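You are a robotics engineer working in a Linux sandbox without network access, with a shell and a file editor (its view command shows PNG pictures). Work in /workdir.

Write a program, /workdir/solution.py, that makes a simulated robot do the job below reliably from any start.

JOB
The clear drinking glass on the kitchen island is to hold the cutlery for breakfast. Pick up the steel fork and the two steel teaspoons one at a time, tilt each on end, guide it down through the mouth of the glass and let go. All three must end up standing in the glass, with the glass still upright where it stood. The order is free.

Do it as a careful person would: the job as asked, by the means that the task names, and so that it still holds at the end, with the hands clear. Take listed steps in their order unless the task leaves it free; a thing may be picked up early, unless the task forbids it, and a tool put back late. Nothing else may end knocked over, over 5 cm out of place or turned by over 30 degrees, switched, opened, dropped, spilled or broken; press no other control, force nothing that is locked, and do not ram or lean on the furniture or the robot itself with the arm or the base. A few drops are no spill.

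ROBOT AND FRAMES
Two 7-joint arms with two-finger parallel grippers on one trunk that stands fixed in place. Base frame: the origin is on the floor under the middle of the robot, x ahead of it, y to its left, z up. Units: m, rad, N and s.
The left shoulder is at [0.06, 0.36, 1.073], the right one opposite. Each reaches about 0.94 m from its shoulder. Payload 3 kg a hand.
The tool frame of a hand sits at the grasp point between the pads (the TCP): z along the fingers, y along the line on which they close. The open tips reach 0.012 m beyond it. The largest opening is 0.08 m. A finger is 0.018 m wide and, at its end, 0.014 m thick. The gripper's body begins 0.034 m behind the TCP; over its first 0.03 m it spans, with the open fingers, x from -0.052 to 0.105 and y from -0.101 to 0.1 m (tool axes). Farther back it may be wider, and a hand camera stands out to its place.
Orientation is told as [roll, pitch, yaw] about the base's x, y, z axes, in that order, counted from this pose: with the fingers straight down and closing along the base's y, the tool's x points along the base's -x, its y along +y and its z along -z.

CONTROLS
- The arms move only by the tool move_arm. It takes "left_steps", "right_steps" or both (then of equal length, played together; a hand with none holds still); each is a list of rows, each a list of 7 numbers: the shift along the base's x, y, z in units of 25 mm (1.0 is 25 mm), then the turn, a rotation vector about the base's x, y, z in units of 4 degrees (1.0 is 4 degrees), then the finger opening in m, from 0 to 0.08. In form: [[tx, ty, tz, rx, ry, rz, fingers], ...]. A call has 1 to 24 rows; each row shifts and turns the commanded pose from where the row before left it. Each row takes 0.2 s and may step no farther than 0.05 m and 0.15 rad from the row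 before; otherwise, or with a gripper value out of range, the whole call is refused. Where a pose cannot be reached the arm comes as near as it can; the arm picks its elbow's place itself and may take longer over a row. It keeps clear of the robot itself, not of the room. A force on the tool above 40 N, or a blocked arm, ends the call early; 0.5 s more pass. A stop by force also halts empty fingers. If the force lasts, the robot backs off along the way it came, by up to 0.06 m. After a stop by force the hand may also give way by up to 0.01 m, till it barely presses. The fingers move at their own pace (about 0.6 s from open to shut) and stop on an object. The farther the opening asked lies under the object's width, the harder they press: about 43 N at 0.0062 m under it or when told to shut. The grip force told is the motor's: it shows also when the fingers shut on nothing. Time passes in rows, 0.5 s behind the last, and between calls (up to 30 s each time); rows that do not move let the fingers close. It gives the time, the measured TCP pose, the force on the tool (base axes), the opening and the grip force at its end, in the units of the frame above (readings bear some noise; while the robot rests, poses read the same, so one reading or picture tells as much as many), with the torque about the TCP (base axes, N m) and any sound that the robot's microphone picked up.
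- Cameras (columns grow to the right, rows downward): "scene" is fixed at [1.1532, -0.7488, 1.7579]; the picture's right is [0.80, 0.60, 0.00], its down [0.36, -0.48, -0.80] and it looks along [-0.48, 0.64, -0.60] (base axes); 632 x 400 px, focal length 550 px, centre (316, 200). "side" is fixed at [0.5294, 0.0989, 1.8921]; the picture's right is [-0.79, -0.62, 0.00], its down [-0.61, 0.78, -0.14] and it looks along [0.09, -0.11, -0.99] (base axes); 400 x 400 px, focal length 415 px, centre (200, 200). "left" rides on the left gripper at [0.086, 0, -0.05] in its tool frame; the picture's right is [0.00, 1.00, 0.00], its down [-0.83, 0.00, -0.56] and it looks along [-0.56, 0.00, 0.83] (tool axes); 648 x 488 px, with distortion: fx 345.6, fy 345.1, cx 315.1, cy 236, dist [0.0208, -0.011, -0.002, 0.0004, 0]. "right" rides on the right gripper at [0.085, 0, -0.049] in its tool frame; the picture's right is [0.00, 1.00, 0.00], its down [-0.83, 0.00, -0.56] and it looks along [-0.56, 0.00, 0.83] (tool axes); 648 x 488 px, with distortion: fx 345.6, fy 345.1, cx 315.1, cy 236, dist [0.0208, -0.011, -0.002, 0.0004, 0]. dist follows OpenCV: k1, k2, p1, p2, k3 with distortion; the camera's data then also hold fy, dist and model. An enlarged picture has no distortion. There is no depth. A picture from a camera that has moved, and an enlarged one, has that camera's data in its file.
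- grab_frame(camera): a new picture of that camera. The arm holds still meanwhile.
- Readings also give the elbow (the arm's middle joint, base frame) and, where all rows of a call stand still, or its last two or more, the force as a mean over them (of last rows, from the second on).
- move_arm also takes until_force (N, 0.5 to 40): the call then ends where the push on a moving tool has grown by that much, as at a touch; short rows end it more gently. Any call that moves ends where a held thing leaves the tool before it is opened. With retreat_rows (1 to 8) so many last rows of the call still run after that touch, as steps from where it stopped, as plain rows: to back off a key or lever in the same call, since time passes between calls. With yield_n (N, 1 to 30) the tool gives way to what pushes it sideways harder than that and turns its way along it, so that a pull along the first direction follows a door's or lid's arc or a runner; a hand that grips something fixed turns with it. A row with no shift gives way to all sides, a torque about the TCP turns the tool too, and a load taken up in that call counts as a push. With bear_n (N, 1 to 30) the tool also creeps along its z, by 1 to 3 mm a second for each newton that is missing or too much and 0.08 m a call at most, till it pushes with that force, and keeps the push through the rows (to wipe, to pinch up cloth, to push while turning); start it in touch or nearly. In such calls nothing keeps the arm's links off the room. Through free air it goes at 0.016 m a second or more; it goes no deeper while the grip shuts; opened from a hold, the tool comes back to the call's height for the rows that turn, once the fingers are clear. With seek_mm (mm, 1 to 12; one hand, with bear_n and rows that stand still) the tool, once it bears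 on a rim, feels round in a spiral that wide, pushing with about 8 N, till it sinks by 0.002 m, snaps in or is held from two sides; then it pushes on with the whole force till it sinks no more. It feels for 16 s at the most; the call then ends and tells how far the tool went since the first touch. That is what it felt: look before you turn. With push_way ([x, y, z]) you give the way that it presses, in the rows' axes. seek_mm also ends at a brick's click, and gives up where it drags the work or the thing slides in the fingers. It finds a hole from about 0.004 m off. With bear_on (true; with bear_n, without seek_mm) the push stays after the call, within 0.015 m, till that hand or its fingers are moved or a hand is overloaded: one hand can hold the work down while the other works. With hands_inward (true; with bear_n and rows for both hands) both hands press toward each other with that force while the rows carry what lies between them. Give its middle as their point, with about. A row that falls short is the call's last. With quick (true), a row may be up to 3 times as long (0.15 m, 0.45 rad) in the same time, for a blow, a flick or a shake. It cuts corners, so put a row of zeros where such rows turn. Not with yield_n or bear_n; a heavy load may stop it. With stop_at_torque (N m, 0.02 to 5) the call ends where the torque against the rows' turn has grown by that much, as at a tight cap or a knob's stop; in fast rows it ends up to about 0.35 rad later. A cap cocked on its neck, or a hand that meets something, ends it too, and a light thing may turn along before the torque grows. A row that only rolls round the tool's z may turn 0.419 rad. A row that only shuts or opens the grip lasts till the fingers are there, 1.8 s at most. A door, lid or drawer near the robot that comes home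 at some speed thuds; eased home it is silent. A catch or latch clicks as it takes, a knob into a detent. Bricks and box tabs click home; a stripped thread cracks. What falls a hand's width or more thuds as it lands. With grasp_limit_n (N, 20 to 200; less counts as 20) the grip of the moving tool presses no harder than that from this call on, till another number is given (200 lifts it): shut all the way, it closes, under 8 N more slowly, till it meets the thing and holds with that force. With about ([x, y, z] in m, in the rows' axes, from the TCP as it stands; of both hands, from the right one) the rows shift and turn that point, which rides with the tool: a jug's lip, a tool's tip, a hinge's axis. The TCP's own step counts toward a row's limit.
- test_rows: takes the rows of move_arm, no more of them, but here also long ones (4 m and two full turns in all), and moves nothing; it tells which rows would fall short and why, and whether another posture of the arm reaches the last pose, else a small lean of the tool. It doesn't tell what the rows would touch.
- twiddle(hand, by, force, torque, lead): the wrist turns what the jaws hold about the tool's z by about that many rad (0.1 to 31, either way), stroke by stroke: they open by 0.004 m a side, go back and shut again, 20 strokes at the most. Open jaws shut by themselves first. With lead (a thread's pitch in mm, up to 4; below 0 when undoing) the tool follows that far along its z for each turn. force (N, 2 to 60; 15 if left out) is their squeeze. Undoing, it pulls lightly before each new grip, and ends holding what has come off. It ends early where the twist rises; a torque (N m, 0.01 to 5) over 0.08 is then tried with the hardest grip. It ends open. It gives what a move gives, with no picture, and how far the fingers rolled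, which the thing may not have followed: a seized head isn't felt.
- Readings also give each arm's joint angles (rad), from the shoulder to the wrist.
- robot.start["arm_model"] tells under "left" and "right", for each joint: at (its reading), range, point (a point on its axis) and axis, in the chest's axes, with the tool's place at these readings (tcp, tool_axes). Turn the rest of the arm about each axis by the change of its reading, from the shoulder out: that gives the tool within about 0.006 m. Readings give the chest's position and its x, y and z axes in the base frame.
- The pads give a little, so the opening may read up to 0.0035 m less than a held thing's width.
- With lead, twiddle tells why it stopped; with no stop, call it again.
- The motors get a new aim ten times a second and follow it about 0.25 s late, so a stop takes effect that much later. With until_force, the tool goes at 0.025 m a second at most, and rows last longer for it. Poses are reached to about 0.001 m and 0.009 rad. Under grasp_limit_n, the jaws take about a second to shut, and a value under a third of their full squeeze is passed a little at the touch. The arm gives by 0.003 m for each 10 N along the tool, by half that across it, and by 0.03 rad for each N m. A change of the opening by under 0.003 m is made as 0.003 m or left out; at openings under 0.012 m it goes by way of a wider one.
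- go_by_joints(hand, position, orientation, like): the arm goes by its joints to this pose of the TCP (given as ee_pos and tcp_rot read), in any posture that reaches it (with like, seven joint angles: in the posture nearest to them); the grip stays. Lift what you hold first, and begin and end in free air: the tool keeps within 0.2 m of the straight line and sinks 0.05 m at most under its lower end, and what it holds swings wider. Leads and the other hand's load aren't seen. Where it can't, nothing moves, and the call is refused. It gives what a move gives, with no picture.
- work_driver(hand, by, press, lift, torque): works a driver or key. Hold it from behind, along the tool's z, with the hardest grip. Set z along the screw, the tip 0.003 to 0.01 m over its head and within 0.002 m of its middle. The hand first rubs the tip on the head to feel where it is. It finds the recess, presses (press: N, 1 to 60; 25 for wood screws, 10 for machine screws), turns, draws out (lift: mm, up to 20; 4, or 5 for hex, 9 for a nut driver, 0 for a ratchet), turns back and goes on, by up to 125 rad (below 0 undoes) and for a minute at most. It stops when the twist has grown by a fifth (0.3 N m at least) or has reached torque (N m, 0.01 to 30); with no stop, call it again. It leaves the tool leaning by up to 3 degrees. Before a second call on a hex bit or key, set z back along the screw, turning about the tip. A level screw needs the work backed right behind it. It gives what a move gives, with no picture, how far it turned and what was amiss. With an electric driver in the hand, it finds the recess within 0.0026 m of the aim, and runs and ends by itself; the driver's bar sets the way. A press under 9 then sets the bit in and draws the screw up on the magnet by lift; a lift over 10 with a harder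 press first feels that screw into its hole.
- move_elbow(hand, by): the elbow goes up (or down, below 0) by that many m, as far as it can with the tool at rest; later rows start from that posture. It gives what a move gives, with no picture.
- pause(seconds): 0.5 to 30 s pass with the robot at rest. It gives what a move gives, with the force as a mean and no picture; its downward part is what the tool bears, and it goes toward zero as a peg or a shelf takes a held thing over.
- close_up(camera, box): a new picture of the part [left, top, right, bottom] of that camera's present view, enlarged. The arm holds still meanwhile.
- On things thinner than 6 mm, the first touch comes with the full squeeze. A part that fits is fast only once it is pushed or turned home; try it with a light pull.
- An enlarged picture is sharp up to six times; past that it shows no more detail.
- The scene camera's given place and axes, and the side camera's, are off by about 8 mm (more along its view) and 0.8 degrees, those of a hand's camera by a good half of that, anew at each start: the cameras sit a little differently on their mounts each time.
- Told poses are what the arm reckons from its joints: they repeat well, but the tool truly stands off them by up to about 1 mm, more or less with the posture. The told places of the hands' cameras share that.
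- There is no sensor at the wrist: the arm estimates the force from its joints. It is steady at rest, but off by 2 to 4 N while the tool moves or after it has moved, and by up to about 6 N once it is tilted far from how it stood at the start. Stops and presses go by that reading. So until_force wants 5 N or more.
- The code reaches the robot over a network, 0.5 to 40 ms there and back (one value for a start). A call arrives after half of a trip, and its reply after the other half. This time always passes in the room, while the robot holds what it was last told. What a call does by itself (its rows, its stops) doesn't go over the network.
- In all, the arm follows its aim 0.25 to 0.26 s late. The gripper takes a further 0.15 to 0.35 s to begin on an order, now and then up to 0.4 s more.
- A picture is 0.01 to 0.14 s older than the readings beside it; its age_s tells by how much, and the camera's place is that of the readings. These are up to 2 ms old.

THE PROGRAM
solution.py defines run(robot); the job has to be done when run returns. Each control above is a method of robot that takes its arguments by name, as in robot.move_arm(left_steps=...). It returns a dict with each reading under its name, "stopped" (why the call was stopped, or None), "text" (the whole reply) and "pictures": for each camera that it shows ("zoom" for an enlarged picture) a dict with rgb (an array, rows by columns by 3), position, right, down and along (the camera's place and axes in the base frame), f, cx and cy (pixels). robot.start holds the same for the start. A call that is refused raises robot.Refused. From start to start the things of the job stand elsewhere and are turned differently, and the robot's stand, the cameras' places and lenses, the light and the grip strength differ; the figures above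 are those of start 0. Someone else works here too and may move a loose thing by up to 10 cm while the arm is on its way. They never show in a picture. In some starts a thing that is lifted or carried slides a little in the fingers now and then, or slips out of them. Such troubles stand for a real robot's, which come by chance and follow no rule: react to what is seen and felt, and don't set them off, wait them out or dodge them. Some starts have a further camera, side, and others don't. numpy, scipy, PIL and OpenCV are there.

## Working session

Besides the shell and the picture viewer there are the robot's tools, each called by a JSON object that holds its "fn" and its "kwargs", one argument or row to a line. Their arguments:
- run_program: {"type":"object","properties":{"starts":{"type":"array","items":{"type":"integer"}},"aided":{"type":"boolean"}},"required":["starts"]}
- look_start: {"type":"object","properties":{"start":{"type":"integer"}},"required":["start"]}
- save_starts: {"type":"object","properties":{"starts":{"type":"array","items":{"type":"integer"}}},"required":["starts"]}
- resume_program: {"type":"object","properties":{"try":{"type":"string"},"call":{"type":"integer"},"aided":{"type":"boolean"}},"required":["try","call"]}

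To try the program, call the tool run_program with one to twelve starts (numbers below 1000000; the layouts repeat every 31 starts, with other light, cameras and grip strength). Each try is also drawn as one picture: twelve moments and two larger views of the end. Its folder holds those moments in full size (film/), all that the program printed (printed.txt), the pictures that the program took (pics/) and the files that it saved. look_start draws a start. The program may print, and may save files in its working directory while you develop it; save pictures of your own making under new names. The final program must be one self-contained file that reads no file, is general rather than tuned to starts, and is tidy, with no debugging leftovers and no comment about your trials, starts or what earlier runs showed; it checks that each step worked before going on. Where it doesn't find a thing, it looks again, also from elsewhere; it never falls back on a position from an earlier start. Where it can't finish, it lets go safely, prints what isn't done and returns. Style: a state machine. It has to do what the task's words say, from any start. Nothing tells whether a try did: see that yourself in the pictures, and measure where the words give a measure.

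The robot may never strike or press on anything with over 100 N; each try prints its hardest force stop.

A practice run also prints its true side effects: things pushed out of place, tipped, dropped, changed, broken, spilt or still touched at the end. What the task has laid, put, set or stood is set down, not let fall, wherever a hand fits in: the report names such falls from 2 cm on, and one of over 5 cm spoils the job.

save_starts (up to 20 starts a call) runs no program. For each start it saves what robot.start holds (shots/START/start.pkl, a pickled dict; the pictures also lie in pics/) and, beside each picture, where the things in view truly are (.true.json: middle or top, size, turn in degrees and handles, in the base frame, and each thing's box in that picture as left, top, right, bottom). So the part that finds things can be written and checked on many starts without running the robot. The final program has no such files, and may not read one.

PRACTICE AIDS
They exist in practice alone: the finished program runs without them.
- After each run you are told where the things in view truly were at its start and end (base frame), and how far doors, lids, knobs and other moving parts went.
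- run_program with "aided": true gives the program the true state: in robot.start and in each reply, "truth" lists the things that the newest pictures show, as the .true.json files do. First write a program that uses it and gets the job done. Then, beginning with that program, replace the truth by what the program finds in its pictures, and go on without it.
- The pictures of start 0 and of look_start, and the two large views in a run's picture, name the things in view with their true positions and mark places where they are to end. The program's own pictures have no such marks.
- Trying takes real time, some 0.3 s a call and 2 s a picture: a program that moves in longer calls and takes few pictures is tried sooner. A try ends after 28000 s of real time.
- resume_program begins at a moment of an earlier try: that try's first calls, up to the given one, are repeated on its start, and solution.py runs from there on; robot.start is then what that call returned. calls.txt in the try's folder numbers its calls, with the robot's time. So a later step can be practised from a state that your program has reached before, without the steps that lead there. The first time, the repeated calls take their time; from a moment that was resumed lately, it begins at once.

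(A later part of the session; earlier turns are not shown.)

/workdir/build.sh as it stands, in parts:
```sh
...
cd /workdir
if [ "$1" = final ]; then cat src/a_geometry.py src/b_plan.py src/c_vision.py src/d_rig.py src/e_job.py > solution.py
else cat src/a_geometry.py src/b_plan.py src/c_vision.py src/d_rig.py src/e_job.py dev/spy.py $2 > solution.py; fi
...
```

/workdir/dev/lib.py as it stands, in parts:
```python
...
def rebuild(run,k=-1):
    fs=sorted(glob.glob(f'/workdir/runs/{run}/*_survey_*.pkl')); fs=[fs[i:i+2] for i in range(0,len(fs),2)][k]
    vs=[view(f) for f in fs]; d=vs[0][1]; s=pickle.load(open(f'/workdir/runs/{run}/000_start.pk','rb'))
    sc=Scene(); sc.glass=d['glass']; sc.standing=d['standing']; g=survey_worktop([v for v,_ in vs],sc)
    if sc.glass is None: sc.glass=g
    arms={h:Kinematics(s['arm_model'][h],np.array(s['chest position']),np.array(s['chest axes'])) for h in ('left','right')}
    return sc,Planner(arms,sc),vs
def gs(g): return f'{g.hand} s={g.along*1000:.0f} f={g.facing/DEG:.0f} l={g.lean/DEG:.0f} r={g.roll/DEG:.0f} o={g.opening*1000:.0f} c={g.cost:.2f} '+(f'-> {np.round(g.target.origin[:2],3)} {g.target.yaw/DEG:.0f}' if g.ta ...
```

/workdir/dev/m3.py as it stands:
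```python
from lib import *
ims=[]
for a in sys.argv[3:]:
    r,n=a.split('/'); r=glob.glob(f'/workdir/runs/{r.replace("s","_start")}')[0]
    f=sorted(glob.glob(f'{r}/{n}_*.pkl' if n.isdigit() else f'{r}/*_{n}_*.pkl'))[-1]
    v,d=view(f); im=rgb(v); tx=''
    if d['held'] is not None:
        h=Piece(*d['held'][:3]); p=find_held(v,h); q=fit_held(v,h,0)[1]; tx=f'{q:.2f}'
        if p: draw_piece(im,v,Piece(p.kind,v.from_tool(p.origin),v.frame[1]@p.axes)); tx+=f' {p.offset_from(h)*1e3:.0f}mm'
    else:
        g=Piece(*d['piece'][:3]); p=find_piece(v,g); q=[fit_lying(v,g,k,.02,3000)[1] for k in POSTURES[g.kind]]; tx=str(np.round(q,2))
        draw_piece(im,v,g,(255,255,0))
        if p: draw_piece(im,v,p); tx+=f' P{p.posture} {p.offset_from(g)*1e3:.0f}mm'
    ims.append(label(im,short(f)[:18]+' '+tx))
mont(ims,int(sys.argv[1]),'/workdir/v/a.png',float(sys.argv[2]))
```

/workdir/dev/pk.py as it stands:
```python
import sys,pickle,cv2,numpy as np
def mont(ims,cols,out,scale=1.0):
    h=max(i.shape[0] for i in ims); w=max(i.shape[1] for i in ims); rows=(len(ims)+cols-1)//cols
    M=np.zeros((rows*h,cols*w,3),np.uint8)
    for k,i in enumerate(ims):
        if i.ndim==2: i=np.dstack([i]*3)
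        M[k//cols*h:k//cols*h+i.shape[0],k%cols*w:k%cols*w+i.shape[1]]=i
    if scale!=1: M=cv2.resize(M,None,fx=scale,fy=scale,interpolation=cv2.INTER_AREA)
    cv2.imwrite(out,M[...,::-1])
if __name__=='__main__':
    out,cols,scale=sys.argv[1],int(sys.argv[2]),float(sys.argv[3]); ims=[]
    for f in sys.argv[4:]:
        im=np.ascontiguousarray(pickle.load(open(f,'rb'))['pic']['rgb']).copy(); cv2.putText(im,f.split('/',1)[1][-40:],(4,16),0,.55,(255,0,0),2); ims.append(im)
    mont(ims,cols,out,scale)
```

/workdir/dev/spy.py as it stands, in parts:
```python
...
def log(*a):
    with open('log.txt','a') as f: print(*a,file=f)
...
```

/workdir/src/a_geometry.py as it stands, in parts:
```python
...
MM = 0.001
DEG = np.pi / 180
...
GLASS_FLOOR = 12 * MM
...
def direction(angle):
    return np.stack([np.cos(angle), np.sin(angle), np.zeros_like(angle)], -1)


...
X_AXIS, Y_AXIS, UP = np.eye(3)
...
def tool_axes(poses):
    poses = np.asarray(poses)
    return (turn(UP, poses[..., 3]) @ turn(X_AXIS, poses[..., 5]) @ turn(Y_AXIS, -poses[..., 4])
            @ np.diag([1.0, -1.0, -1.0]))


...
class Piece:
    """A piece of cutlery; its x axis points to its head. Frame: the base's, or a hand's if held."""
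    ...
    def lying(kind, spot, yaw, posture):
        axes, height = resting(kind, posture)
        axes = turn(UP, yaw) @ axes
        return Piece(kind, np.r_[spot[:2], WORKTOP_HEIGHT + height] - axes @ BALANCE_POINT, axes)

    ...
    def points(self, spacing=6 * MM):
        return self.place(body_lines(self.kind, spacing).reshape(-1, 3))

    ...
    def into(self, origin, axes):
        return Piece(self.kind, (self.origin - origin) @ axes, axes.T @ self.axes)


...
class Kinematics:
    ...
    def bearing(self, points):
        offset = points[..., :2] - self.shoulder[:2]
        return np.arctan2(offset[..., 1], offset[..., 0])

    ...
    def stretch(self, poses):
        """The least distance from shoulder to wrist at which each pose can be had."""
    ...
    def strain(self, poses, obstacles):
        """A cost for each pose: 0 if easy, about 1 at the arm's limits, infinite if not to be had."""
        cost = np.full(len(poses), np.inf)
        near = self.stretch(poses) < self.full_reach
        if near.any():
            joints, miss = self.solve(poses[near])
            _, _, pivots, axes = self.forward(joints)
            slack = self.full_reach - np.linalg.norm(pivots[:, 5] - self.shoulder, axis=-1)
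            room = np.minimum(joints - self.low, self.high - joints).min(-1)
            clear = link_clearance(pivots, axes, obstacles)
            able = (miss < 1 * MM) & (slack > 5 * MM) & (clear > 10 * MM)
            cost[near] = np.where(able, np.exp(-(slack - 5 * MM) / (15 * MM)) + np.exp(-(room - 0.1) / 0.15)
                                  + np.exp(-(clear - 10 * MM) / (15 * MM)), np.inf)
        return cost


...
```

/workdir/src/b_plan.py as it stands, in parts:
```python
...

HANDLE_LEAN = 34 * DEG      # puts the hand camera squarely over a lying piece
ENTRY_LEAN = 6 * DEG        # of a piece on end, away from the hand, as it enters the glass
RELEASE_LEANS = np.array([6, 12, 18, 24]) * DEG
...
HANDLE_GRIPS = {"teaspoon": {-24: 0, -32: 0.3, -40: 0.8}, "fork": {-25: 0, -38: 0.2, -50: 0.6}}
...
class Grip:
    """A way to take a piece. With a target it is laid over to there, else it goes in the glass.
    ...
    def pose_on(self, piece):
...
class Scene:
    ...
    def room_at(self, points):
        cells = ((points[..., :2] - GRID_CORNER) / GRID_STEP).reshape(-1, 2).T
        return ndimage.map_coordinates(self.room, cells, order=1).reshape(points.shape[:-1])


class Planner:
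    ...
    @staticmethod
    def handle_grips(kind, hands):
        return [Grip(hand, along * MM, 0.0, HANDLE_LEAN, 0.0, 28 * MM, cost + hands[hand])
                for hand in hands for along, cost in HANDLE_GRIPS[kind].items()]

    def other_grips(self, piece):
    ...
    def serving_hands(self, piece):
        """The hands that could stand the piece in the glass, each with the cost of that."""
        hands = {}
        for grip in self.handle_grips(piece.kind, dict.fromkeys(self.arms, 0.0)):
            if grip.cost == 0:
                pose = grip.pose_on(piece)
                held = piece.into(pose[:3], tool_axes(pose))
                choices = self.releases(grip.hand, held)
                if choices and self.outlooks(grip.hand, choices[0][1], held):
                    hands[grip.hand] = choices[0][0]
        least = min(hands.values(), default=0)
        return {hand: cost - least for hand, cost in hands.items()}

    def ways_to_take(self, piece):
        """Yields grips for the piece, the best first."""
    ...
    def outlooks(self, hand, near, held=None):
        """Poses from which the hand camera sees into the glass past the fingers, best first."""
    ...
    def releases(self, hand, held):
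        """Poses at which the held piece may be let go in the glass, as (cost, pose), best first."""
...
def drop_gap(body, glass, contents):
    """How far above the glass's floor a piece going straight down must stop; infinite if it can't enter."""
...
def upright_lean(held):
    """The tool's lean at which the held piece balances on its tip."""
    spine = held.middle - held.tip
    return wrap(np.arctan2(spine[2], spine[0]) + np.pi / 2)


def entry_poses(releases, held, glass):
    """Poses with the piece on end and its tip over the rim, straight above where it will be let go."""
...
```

```bash
cd /workdir; sed -i 's/s\/F=\\\[\[^\]\]\*\\\]\/\/;/s\/F=\\[[^]]*\\]\/\/; s\/J=.*ik=\\[[^]]*\\]\/\/;/' dev/lg.sh; cat > dev/lg.sh <<'E'
#!/bin/sh
grep "STATE approach\|truth\|STATE put_back\|STATE lower\|STATE drag\|STATE back_off\|STATE look\|STATE fin\|STOP\|CHAOS" /workdir/runs/$1/log.txt | grep -v "as was asked" | sed 's/STOP in row.*hand): /!/; s/F=\[[^]]*\]//; s/J=.*ik=\[[^]]*\]//; s/  */ /g; s/STATE //; s/teaspoon/sp/; s/\(\.[0-9][0-9][0-9]\)[0-9]*/\1/g; s/truth//; s/the held thing left.*/slip/' | cut -c1-${2:-130}
E
dev/lg.sh 019_start54 | tail -28; grep -h -B7 -A2 "40 N" runs/019_start52/log.txt | sed 's/J=.*ik=\[[^]]*\]//; s/  */ /g' | cut -c1-210;  grep -l blocked runs/019*/log.txt; grep -c "STATE drag" runs/019*/log.txt | tr '\n' ' ' | sed 's/runs.019_start//g; s/.log.txt//g'
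```

```text
approach fork [0.784 0.169] -118 P0 left s=-10 f=0 l=20 r=0 c=1.16 o=24 -> [0.795 0.078] 20
  ('fork', (0.791, 0.077, 0.921), 20.0, 0)
approach fork [0.795 0.078] 20 P0 right s=-25 f=0 l=34 r=0 c=0.04 o=28 
CHAOS drop fork [0.804 0.097 0.947] [190. -59. 4.]
  ('fork', (0.919, 0.113, 0.924), -167.0, 3)
back_off 
  ('fork', (0.919, 0.113, 0.921), -167.0, 0)
approach fork [0.916 0.115] -167 P0 left s=6 f=180 l=34 r=0 c=2.52 o=24 -> [ 0.719 -0.044] 80
 [369] t=619.7 l move n=24 [0.815 0.109 0.986] h=62 l=21 r=0 gap=0.0 !slip
  ('fork', (0.854, 0.113, 0.921), -132.0, 0)
put_back 
back_off 
approach fork [0.849 0.114] -132 P0 left s=6 f=180 l=34 r=0 c=1.99 o=24 -> [0.720 0.035] 100
  ('fork', (0.72, 0.037, 0.921), 100.0, 0)
approach fork [0.721 0.035] 100 P0 right s=-25 f=0 l=34 r=0 c=0.07 o=28 
 [409] t=695.0 r move n=3 [0.723 0.012 0.956] h=100 l=34 r=0 gap=0.0 | fork in tool [-4 -1 40] pitch 34 !slip
back_off 
  ('fork', (0.719, 0.031, 0.921), 101.0, 0)
approach fork [0.716 0.032] 102 P0 right s=-25 f=0 l=34 r=0 c=0.06 o=28 
CHAOS drop fork [ 0.877 -0.045 0.918] [259. -93. -9.]
  ('fork', (0.858, -0.056, 0.99), 126.0, 60)
back_off 
  ('fork', (0.854, -0.07, 0.921), 117.0, 0)
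approach fork [ 0.852 -0.074] 117 P0 right s=6 f=180 l=20 r=16 c=2.39 o=24 -> [ 0.760 -0.164] 100
 [460] t=788.7 r move n=3 [ 0.848 -0.065 0.958] h=-63 l=20 r=16 gap=0.0 !slip
  ('fork', (0.824, -0.092, 0.912), 140.0, 175)
back_off 
finish 
 [15] t=30.0 r move n=3 [ 0.619 -0.2961 1.1375] h=27 l=34 r=0 gap=28.3 F=[0.0, -2.0, -0.5] 
 [16] t=35.3 r go_b n=0 [ 0.6202 -0.2973 1.1367] h=27 l=34 r=-0 gap=28.3 F=[0.8, -1.5, 0.7] 
 [18] t=36.4 r move n=3 [ 0.6204 -0.2975 1.0403] h=27 l=34 r=0 gap=28.3 F=[0.1, -0.8, 1.7] 
STATE descend 
 [20] t=38.4 r move n=6 [ 0.6209 -0.2985 0.9516] h=27 l=34 r=0 gap=28.3 F=[0.7, -1.9, 1.0] 
STATE grasp 
 [22] t=39.8 r move n=3 [ 0.6212 -0.297 0.9305] h=28 l=34 r=0 gap=28.3 F=[0.6, -1.4, 1.3] 
 [23] t=41.7 r move n=11 [ 0.6212 -0.2974 0.9256] h=28 l=34 r=0 gap=28.3 F=[0.6, -1.7, -0.3] STOP in row 7 (right hand): the force on the tool passed its limit at 40 N (the reading 
 [24] t=42.4 r move n=1 [ 0.6212 -0.2975 0.9256] h=28 l=34 r=0 gap=28.3 F=[0.4, -1.6, 0.0] 
 [25] t=43.7 r move n=1 [ 0.6212 -0.2975 0.9256] h=28 l=34 r=0 gap=6.4 F=[0.8, -1.4, -0.2] | teas in tool [13 0 19] pitch 34 
runs/019_start52/log.txt
44:2 47:1 48:1 49:0 51:0 52:1 54:0 55:1 56:1 57:1 60:0 61:0 
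```

```bash
cd /workdir && grep -h "40 N" runs/019_start52/log.txt | cut -c1-400; grep -h "40 N" runs/019_start52/calls.txt runs/019_start52/printed.txt | head -2; cd dev; cat > t_hard.py <<'E'
from lib import *
for run in sys.argv[1:]:
    sc,pl,vs=rebuild(run); p=sc.lying[0]; print(run,p.kind,p.origin,p.yaw/DEG,p.posture,sc.standing,'room',sc.room_at(p.points()).min())
    print('serving',pl.serving_hands(p))
    for grip in pl.handle_grips(p.kind,{'right':0}):
        pose=grip.pose_on(p); held=p.into(pose[:3],tool_axes(pose)); r=pl.releases('right',held); print(gs(grip),len(r),[(round(c,2),np.round(q[:3],3),np.round(q[3:]/DEG)) for c,q in r[:2]],len(pl.outlooks('right',r[0][1] if r else pose,held)))
    t=time.time(); print([gs(g) for g in pl.ways_to_take(p)][:5],time.time()-t)
E
python t_hard.py 019_start54
```

```text
  [23] t=41.7 r move n=11 [ 0.6212 -0.2974  0.9256] h=28 l=34 r=0 gap=28.3 F=[0.6, -1.7, -0.3] J=[2.197, -0.375, -2.213, 2.477, -0.443, -0.072, -3.304] ik=[-0.92  0.36  0.96  2.49 -0.15 -0.08 -3.55] STOP in row 7 (right hand): the force on the tool passed its limit at 40 N (the reading 
019_start54 fork [ 0.82406451 -0.09413744  0.92166663] 140.95498500341776 2 [('teaspoon', np.float64(0.3510761568655143)), ('teaspoon', np.float64(0.12406470060493743))] room 0.07534630821518457
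serving {}
right s=-25 f=0 l=34 r=0 o=28 c=0.00  0 [] 24
right s=-38 f=0 l=34 r=0 o=28 c=0.20  0 [] 24
right s=-50 f=0 l=34 r=0 o=28 c=0.60  0 [] 24
[] 1.1522011756896973
```

```bash
cd /workdir/dev; cat > t_rel.py <<'E'
from lib import *
sc,pl,vs=rebuild('019_start54'); p0=sc.lying[0]; arm=pl.arms['right']; glass=sc.glass
contents=np.concatenate([q.points(3*MM) for q in sc.contents()])
for post in (0,2,1,3):
  p=Piece.lying('fork',p0.middle,p0.yaw,post)
  for lean0 in (34,48):
    grip=Grip('right',-.025,0,lean0*DEG,0,.028); pose=grip.pose_on(p); held=p.into(pose[:3],tool_axes(pose)); tip=held.tip
    r=pl.releases('right',held)
    print('posture',post,lean0,'upright',round(upright_lean(held)/DEG),'tip',np.round(tip*1e3),len(r),[(round(c,2),np.round(q[:3],3),np.round(q[3:]/DEG)) for c,q in r[:1]])
    if lean0==34 and post in(0,2):
      for lean in RELEASE_LEANS:
        ahead=arm.bearing(glass); pose=np.array([0,0,0,ahead+np.pi,upright_lean(held)+lean,0]); axes=tool_axes(pose); body=(held.points(4*MM)-tip)@axes.T; s=''
        for back in (.021,.016,.008,-.004):
            foot=glass-back*direction(ahead); gap=drop_gap(body+foot+GLASS_FLOOR*UP,glass,contents)
            pose[:3]=foot+(GLASS_FLOOR+min(gap,.02))*UP-axes@tip
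            s+=f' | gap {gap*1e3:.0f} slack {(arm.full_reach-arm.stretch(pose[None])[0])*1e3:.0f} {(arm.full_reach-arm.stretch(entry_poses(pose[None],held,glass))[0])*1e3:.0f}'
        print('   ',round(lean/DEG),s)
E
python t_rel.py
```

```text
posture 0 34 upright -64 tip [104.  -0.  63.] 44 [(np.float64(3.03), array([ 0.93 , -0.119,  1.071]), array([196., -58.,   0.]))]
    6  | gap 29 slack 39 32 | gap 36 slack 34 27 | gap inf slack 26 19 | gap inf slack 14 8
    12  | gap 33 slack 20 32 | gap 40 slack 15 27 | gap inf slack 7 19 | gap inf slack -5 8
    18  | gap 37 slack -1 32 | gap 44 slack -6 27 | gap inf slack -14 19 | gap inf slack -26 8
    24  | gap 42 slack -24 32 | gap 47 slack -29 27 | gap inf slack -37 19 | gap inf slack -49 8
posture 0 48 upright -50 tip [88. -0. 89.] 3 [(np.float64(3.53), array([ 0.93 , -0.119,  1.075]), array([196., -44.,   0.]))]
posture 2 34 upright -53 tip [93.  0. 80.] 0 []
    6  | gap inf slack 21 10 | gap inf slack 16 5 | gap 46 slack 8 -3 | gap inf slack -4 -14
    12  | gap inf slack -3 10 | gap 33 slack -8 5 | gap 46 slack -16 -3 | gap inf slack -28 -14
    18  | gap 26 slack -29 10 | gap 33 slack -34 5 | gap 46 slack -42 -3 | gap inf slack -54 -14
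    24  | gap 26 slack -57 10 | gap 33 slack -62 5 | gap inf slack -70 -3 | gap inf slack -82 -14
posture 2 48 upright -39 tip [ 73.   0. 103.] 0 []
posture 1 34 upright -59 tip [101.  -4.  68.] 4 [(np.float64(5.06), array([ 0.937, -0.105,  1.089]), array([196., -53.,   0.]))]
posture 1 48 upright -45 tip [84. -4. 93.] 0 []
posture 3 34 upright -59 tip [101.   4.  68.] 6 [(np.float64(4.95), array([ 0.941, -0.12 ,  1.089]), array([196., -53.,   0.]))]
posture 3 48 upright -45 tip [84.  4. 93.] 0 []
```

```bash
cd /workdir && python - <<'E'
def sub(f,a,b,n=1):
    s=open(f).read(); assert s.count(a)==n,(f,a,s.count(a)); open(f,'w').write(s.replace(a,b))
a='src/a_geometry.py'; b='src/b_plan.py'
sub(b,'''HANDLE_LEAN = 34 * DEG      # puts the hand camera squarely over a lying piece
''','''HANDLE_LEANS = np.array([34, 27, 20, 27]) * DEG     # by posture; they put the hand camera squarely over the head
''')
sub(b,'''    def handle_grips(kind, hands):
        return [Grip(hand, along * MM, 0.0, HANDLE_LEAN, 0.0, 28 * MM, cost + hands[hand])
                for hand in hands for along, cost in HANDLE_GRIPS[kind].items()]
''','''    def handle_grips(piece, hands):
        return [Grip(hand, along * MM, 0.0, HANDLE_LEANS[piece.posture], 0.0, 28 * MM, cost + hands[hand])
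                for hand in hands for along, cost in HANDLE_GRIPS[piece.kind].items()]
''')
sub(b,'self.handle_grips(piece.kind,','self.handle_grips(piece,',3)
sub(a,'''            cost[near] = np.where(able, np.exp(-(slack - 5 * MM) / (15 * MM)) + np.exp(-(room - 0.1) / 0.15)
                                  + np.exp(-(clear - 10 * MM) / (15 * MM)), np.inf)
''','''            cost[near] = np.where(able, np.exp(-(slack - 5 * MM) / (15 * MM)) + np.exp(-(room - 0.1) / 0.15)
                                  + np.exp(-(clear - 10 * MM) / (15 * MM)) + (joints[:, 2] / 0.8) ** 4, np.inf)
''')
E
cd dev; sed -i 's/pl.handle_grips(p.kind,/pl.handle_grips(p,/' t_hard.py; python t_hard.py 019_start54; grep -h "CHAOS\|STATE approach" ../runs/019*/log.txt | grep -o "teaspoon\|fork\|P[0-3] " | tr -d '\n' | sed 's/ /\n/g' | sed 's/.*\(teaspoonP.\|forkP.\)$/\1/' | sort | uniq -c; grep -h "gap=1\.[0-9]" ../runs/019*/log.txt | grep -c fork
```

```text
019_start54 fork [ 0.82406451 -0.09413744  0.92166663] 140.95498500341776 2 [('teaspoon', np.float64(0.3510761568655143)), ('teaspoon', np.float64(0.12406470060493743))] room 0.07534630821518457
serving {'right': np.float64(0.0)}
right s=-25 f=0 l=20 r=0 o=28 c=0.00  21 [(np.float64(3.33), array([ 0.95 , -0.113,  1.072]), array([196., -55.,   0.])), (np.float64(3.55), array([ 0.95 , -0.113,  1.072]), array([186., -55.,   0.]))] 24
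right s=-38 f=0 l=20 r=0 o=28 c=0.20  15 [(np.float64(3.46), array([ 0.953, -0.112,  1.085]), array([196., -55.,   0.])), (np.float64(3.69), array([ 0.954, -0.113,  1.084]), array([186., -55.,   0.]))] 24
right s=-50 f=0 l=20 r=0 o=28 c=0.60  11 [(np.float64(3.62), array([ 0.956, -0.111,  1.096]), array([196., -55.,   0.])), (np.float64(5.11), array([ 0.95 , -0.113,  1.111]), array([196., -61.,   0.]))] 24
['right s=-50 f=180 l=34 r=0 o=24 c=2.38 -> [ 0.761 -0.206] 100', 'right s=10 f=180 l=40 r=0 o=0 c=3.96 -> [ 0.779 -0.172] 141', 'right s=10 f=200 l=40 r=0 o=0 c=3.99 -> [ 0.779 -0.172] 141', 'right s=10 f=220 l=40 r=0 o=0 c=4.06 -> [ 0.779 -0.172] 141', 'right s=-10 f=200 l=40 r=0 o=0 c=4.14 -> [ 0.779 -0.172] 141'] 2.9913229942321777
     76 forkP0
     13 forkP2
     93 teaspoonP0
     10 teaspoonP2
0
```

```bash
cd /workdir && cat > dev/audit.py <<'E'
import glob,re,sys,collections,numpy as np
C=collections.Counter(); odd=[]
for f in sorted(glob.glob(f'/workdir/runs/{sys.argv[1]}_start*/log.txt')):
    name=f.split('/')[-2]; blocks=[]
    for l in open(f):
        if l.startswith('STATE'): blocks.append([l.split()[1],l])
        elif blocks: blocks[-1][1]+=l
    for i,(a,b) in enumerate(zip(blocks,blocks[1:])):
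        why='slip' if 'held thing left' in a[1] else 'chaos' if 'CHAOS' in a[1] else ''
        if a[0]=='put_back' and 'move' not in a[1]: why='empty'
        k=(a[0],b[0],why); C[k]+=1
        calls=re.findall(r'\[(\d+)\] t=',a[1])
        if not why and k[:2] in {('descend','back_off'),('carry','put_back'),('tilt_on_end','carry'),('tilt_on_end','put_back'),('lower','carry'),('grasp','back_off'),('approach','survey'),('approach','choose'),('lay_over','put_back'),('look_into_glass','survey')}: odd.append((k[:2],name.replace('_start','s'),calls[-1:] ))
        if a[0]=='survey' and b[0]=='look_into_glass' and i>0: odd.append((k[:2],name.replace('_start','s'),calls[-1:]))
for k in sorted(C): print(' '.join(k),C[k],end='; ')
print()
G=collections.defaultdict(list)
for k,n,c in odd: G[k].append(n+':'+''.join(c))
for k in G: print(k,' '.join(G[k]))
E
python dev/audit.py '01[89]'
```

```text
approach choose  6; approach descend  244; back_off survey  120; carry back_off chaos 48; carry put_back  1; carry put_back slip 19; carry tilt_on_end  72; choose approach  250; choose finish  24; confirm survey  71; descend back_off  15; descend drag  8; descend grasp  221; drag back_off  8; grasp back_off  1; grasp back_off slip 18; grasp carry  140; grasp lay_over  62; lay_over choose  51; lay_over put_back slip 11; look_into_glass choose  31; lower confirm  71; put_back back_off empty 30; put_back survey  2; survey choose  186; survey look_into_glass  31; tilt_on_end lower  71; tilt_on_end put_back  1; tilt_on_end tilt_on_end  37; 
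('descend', 'back_off') 018s24:15 018s28:65 018s30:76 018s35:16 019s47:17 019s51:33 019s52:288 019s52:303 019s52:318 019s52:333 019s54:182 019s55:15 019s57:209 019s60:38 019s61:80
('survey', 'look_into_glass') 018s24:213 019s55:182 019s55:222 019s55:260 019s55:299 019s55:361 019s55:427
('approach', 'choose') 019s44:185 019s48:45 019s49:83 019s57:182 019s57:204 019s60:401
('tilt_on_end', 'put_back') 019s44:
('grasp', 'back_off') 019s47:173
('carry', 'put_back') 019s52:238
```

```bash
cd /workdir && cat > dev/around.sh <<'E'
#!/bin/sh
f=/workdir/runs/$1/log.txt; n=$(grep -n "\[$2\] t=" $f | head -1 | cut -d: -f1); sed -n "$((n-$3)),$((n+$4))p" $f | sed 's/STOP in row.*hand): /!/; s/F=\[[^]]*\]//; s/J=.*ik=\[[^]]*\]//; s/  */ /g; s/STATE //; s/teaspoon/sp/; s/\(\.[0-9][0-9][0-9]\)[0-9]*/\1/g; s/truth//; s/the held thing left.*/slip/' | cut -c1-140
E
chmod +x dev/around.sh; dev/around.sh 019_start52 238 8 6; echo; dev/lg.sh 019_start52 | tail -24 | head -19; echo; dev/around.sh 019_start47 173 12 3; echo; grep -B8 -A6 "STATE put_back" runs/019_start44/log.txt | grep -B8 -A7 "STATE tilt" | sed 's/F=\[[^]]*\]//; s/J=.*ik=\[[^]]*\]//; s/  */ /g' | cut -c1-150; ls runs/019_start52/*descend* runs/019_start52/*carry* | sed 's/.*\///' | tr '\n' ' '
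```

```text
 [230] t=392.2 r move n=3 [0.737 0.150 0.930] h=20 l=34 r=0 gap=28.6 
 [231] t=394.7 r move n=11 [0.737 0.149 0.925 ] h=20 l=34 r=0 gap=28.6 !the force on the tool changed by as much as was asked; the 
 [232] t=395.4 r move n=1 [0.737 0.149 0.925 ] h=20 l=34 r=0 gap=28.6 
 [233] t=396.5 r move n=1 [0.737 0.149 0.925] h=20 l=34 r=0 gap=7.8 | fork in tool [18 -1 17] pitch 34 
 [234] t=397.7 r move n=3 [0.737 0.149 0.955] h=20 l=34 r=0 gap=7.8 | fork in tool [17 -1 17] pitch 34 
carry 
 [236] t=401.8 r move n=17 [0.698 0.088 1.019] h=-49 l=-8 r=-0 gap=7.8 | fork in tool [18 0 17] pitch 34 
 [237] t=405.9 r move n=17 [0.747 0.088 1.061 ] h=-121 l=-51 r=0 gap=7.8 | fork in tool [17 1 17] pitch 35 
 [238] t=411.2 r move n=16 [0.746 0.077 1.063] h=180 l=-90 r=-1 gap=7.8 | fork in tool [18 0 18] pitch 34 !the arm was blocked; the commande
put_back 
 [240] t=416.9 r move n=24 [0.731 0.104 1.042] h=-79 l=-27 r=0 gap=7.8 | fork in tool [18 0 18] pitch 34 
 [241] t=422.3 r move n=24 [0.737 0.148 0.952] h=20 l=34 r=0 gap=7.8 | fork in tool [18 -1 18] pitch 34 
 [242] t=424.6 r move n=9 [0.736 0.148 1.177] h=20 l=34 r=-0 gap=7.8 | fork in tool [18 0 17] pitch 34 
 [243] t=427.3 r go_b n=0 [0.735 0.151 1.179] h=20 l=34 r=0 gap=7.8 | fork in tool [18 -1 18] pitch 34 
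 [245] t=429.8 r move n=9 [0.735 0.150 0.955] h=20 l=34 r=0 gap=7.8 | fork in tool [18 0 17] pitch 34 

back_off 
approach fork [0.757 0.037] 71 P2 left s=-50 f=180 l=20 r=0 c=1.34 o=24 -> [0.754 0.118] 20
back_off 
approach fork [0.757 0.037] 70 P2 left s=-50 f=180 l=34 r=0 c=1.53 o=24 -> [ 0.679 -0.005] 80
back_off 
approach fork [0.757 0.037] 71 P2 left s=-50 f=180 l=34 r=0 c=1.53 o=24 -> [ 0.679 -0.005] 80
back_off 
approach fork [0.757 0.037] 70 P2 right s=-50 f=180 l=0 r=0 c=1.55 o=24 -> [0.754 0.038] 20
  ('fork', (0.757, 0.039, 0.942), 70.0, 175)
  ('fork', (0.756, 0.041, 0.941), 21.0, 175)
  ('fork', (0.757, 0.04, 0.916), 20.0, 175)
  ('fork', (0.757, 0.04, 0.912), 20.0, 175)
approach fork [0.755 0.038] 20 P2 right s=-25 f=0 l=34 r=0 c=0.03 o=28 
CHAOS drop fork [ 0.795 -0.054 0.854] [218. -28. -7.]
  ('fork', (0.828, 0.034, 0.921), -139.0, 0)
back_off 
approach fork [0.827 0.033] -139 P0 left s=-10 f=180 l=20 r=-8 c=2.39 o=24 -> [ 0.679 -0.035] -80
  ('fork', (0.681, -0.038, 0.921), -79.0, 0)
approach fork [ 0.679 -0.035] -80 P0 right s=-25 f=0 l=34 r=0 c=0.09 o=28 

 [159] t=265.9 l move n=9 [0.570 0.190 1.340] h=-180 l=-4 r=-0 gap=20.4 
choose 
approach sp [ 0.744 -0.099] -103 P0 right s=0 f=0 l=0 r=0 c=0.58 o=24 -> [ 0.680 -0.235] -100
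 [163] t=283.3 l move n=9 [0.419 0.480 1.340] h=151 l=-1 r=0 gap=20.4 
 [165] t=286.1 r move n=11 [ 0.743 -0.098 1.037] h=-103 l=0 r=0 gap=24.1 
descend 
 [167] t=288.1 r move n=6 [ 0.747 -0.096 0.947] h=-104 l=0 r=0 gap=24.1 
grasp 
 [169] t=289.5 r move n=3 [ 0.748 -0.094 0.926] h=-104 l=0 r=0 gap=24.1 
 [170] t=291.9 r move n=11 [ 0.748 -0.094 0.922] h=-104 l=0 r=0 gap=24.1 !the force on the tool changed by as much as was asked; the 
 [171] t=292.6 r move n=1 [ 0.748 -0.094 0.922] h=-104 l=0 r=0 gap=24.1 
 [172] t=293.9 r move n=1 [ 0.748 -0.094 0.922] h=-104 l=0 r=0 gap=5.2 | teas in tool [2 0 5] pitch 1 
 [173] t=295.1 r move n=3 [ 0.748 -0.094 0.952] h=-104 l=0 r=0 gap=0.0 
  ('sp', (0.75, -0.089, 0.923), -104.0, 9)
back_off 
 [174] t=296.2 r move n=1 [ 0.748 -0.094 0.952] h=-104 l=0 r=0 gap=24.1 

STATE back_off 
 [129] t=220.1 l move n=1 [ 0.6941 -0.0204 1.0318] h=133 l=-40 r=-8 gap=28.1 
 [130] t=221.5 l move n=4 [ 0.6946 -0.0195 1.0724] h=133 l=-40 r=-8 gap=28.1 
STATE survey 
 [132] t=224.6 l move n=12 [0.5693 0.19 1.3396] h=180 l=-4 r=0 gap=20.0 
 [134] t=227.2 r move n=9 [ 0.5704 -0.1902 1.3394] h=-180 l=-4 r=-0 gap=20.4 
--
 [291] t=494.6 l move n=2 [0.9087 0.1158 1.1096] h=144 l=-53 r=0 gap=1.8 | teas in tool [15 3 20] pitch 46 
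STATE tilt_on_end 
 [294] t=496.1 l move n=1 [0.9023 0.1066 1.1109] h=144 l=-47 r=-0 gap=1.8 | teas in tool [15 4 20] pitch 52 
STATE tilt_on_end 
 [297] t=497.8 l move n=2 [0.9101 0.1183 1.1085] h=144 l=-58 r=-0 gap=1.8 | teas in tool [15 3 20] pitch 42 
STATE tilt_on_end 
 [300] t=499.5 l move n=2 [0.9113 0.1168 1.1096] h=144 l=-48 r=0 gap=1.8 | teas in tool [15 4 20] pitch 51 
STATE tilt_on_end 
STATE put_back 
 [303] t=505.2 l move n=23 [0.7216 0.0117 1.1301] h=48 l=-1 r=-0 gap=1.8 | teas in tool [14 2 22] pitch 93 
 [304] t=510.2 l move n=22 [ 0.7424 -0.1584 0.9549] h=-26 l=34 r=0 gap=1.8 | teas in tool [12 2 21] pitch 121 
 [305] t=511.3 l move n=3 [ 0.7424 -0.1584 0.9302] h=-26 l=34 r=0 gap=1.8 | teas in tool [13 2 20] pitch 121 
 [306] t=512.8 l move n=11 [ 0.7422 -0.1583 0.9288] h=-26 l=34 r=0 gap=1.8 | teas in tool [13 2 20] pitch 121 STOP in row 5 (left hand): the force on 
 [307] t=514.3 l move n=10 [ 0.7423 -0.1582 0.9289] h=-26 l=34 r=0 gap=1.8 | teas in tool [13 2 20] pitch 120 STOP in row 5 (left hand): the force on 
 [308] t=515.0 l move n=1 [ 0.7423 -0.1584 0.9289] h=-26 l=34 r=0 gap=1.8 | teas in tool [13 2 20] pitch 120 
005_descend_right.pkl 009_descend_right.pkl 011_descend_right.pkl 015_descend_right.pkl 019_descend_right.pkl 021_descend_right.pkl 023_descend_right.pkl 024_carry_right.pkl 030_descend_right.pkl 031_carry_right.pkl 037_descend_left.pkl 039_descend_right.pkl 043_descend_right.pkl 047_descend_left.pkl 051_descend_left.pkl 055_descend_left.pkl 059_descend_left.pkl 063_descend_right.pkl 065_descend_right.pkl 069_descend_left.pkl 071_descend_right.pkl 072_carry_right.pkl 
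```

```bash
cd /workdir/dev && python m3.py 4 0.55 019s52/046 019s52/047 019s52/054 019s52/055 && grep -c "" /dev/null; grep -h "STATE approach" ../runs/01[289]*/log.txt | grep -o "^STATE approach [a-z]*\| s=[-0-9]* f=[-0-9]* l=[-0-9]*" | paste - - | awk '{print $3,$4,$5,$6}' | sort | uniq -c | sort -rn | awk '{printf "%s:%s,%s,%s,%s  ",$1,substr($2,1,1),$3,$4,$5}'
```

```text
0
153:t,s=-24,f=0,l=34  115:f,s=-25,f=0,l=34  40:f,s=-10,f=0,l=20  17:t,s=0,f=180,l=20  16:f,s=-10,f=180,l=20  10:t,s=0,f=0,l=20  9:f,s=6,f=180,l=34  7:t,s=0,f=0,l=0  7:f,s=-38,f=0,l=34  6:t,s=-15,f=180,l=20  6:f,s=10,f=150,l=40  5:t,s=10,f=180,l=34  4:t,s=0,f=180,l=34  4:t,s=-32,f=0,l=34  4:f,s=6,f=180,l=20  4:f,s=-50,f=180,l=20  4:f,s=-10,f=180,l=34  4:f,s=-10,f=180,l=0  3:t,s=10,f=150,l=40  3:f,s=6,f=0,l=-15  3:f,s=-50,f=0,l=34  2:t,s=10,f=0,l=20  2:t,s=10,f=0,l=0  2:t,s=10,f=0,l=-15  2:t,s=0,f=0,l=-15  2:f,s=6,f=158,l=34  2:f,s=-50,f=180,l=34  2:f,s=-10,f=-22,l=34  1:t,s=10,f=60,l=40  1:t,s=10,f=270,l=40  1:t,s=10,f=202,l=34  1:t,s=-30,f=22,l=34  1:t,s=-30,f=202,l=20  1:t,s=-30,f=0,l=-15  1:f,s=6,f=202,l=34  1:f,s=6,f=180,l=0  1:f,s=6,f=0,l=20  1:f,s=58,f=200,l=40  1:f,s=10,f=40,l=-30  1:f,s=10,f=320,l=-30  1:f,s=10,f=260,l=40  1:f,s=10,f=260,l=0  1:f,s=10,f=180,l=40  1:f,s=10,f=160,l=50  1:f,s=10,f=100,l=40  1:f,s=-50,f=180,l=0  1:f,s=-30,f=180,l=0  1:f,s=-10,f=0,l=0  1:f,s=-10,f=0,l=-15  
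```

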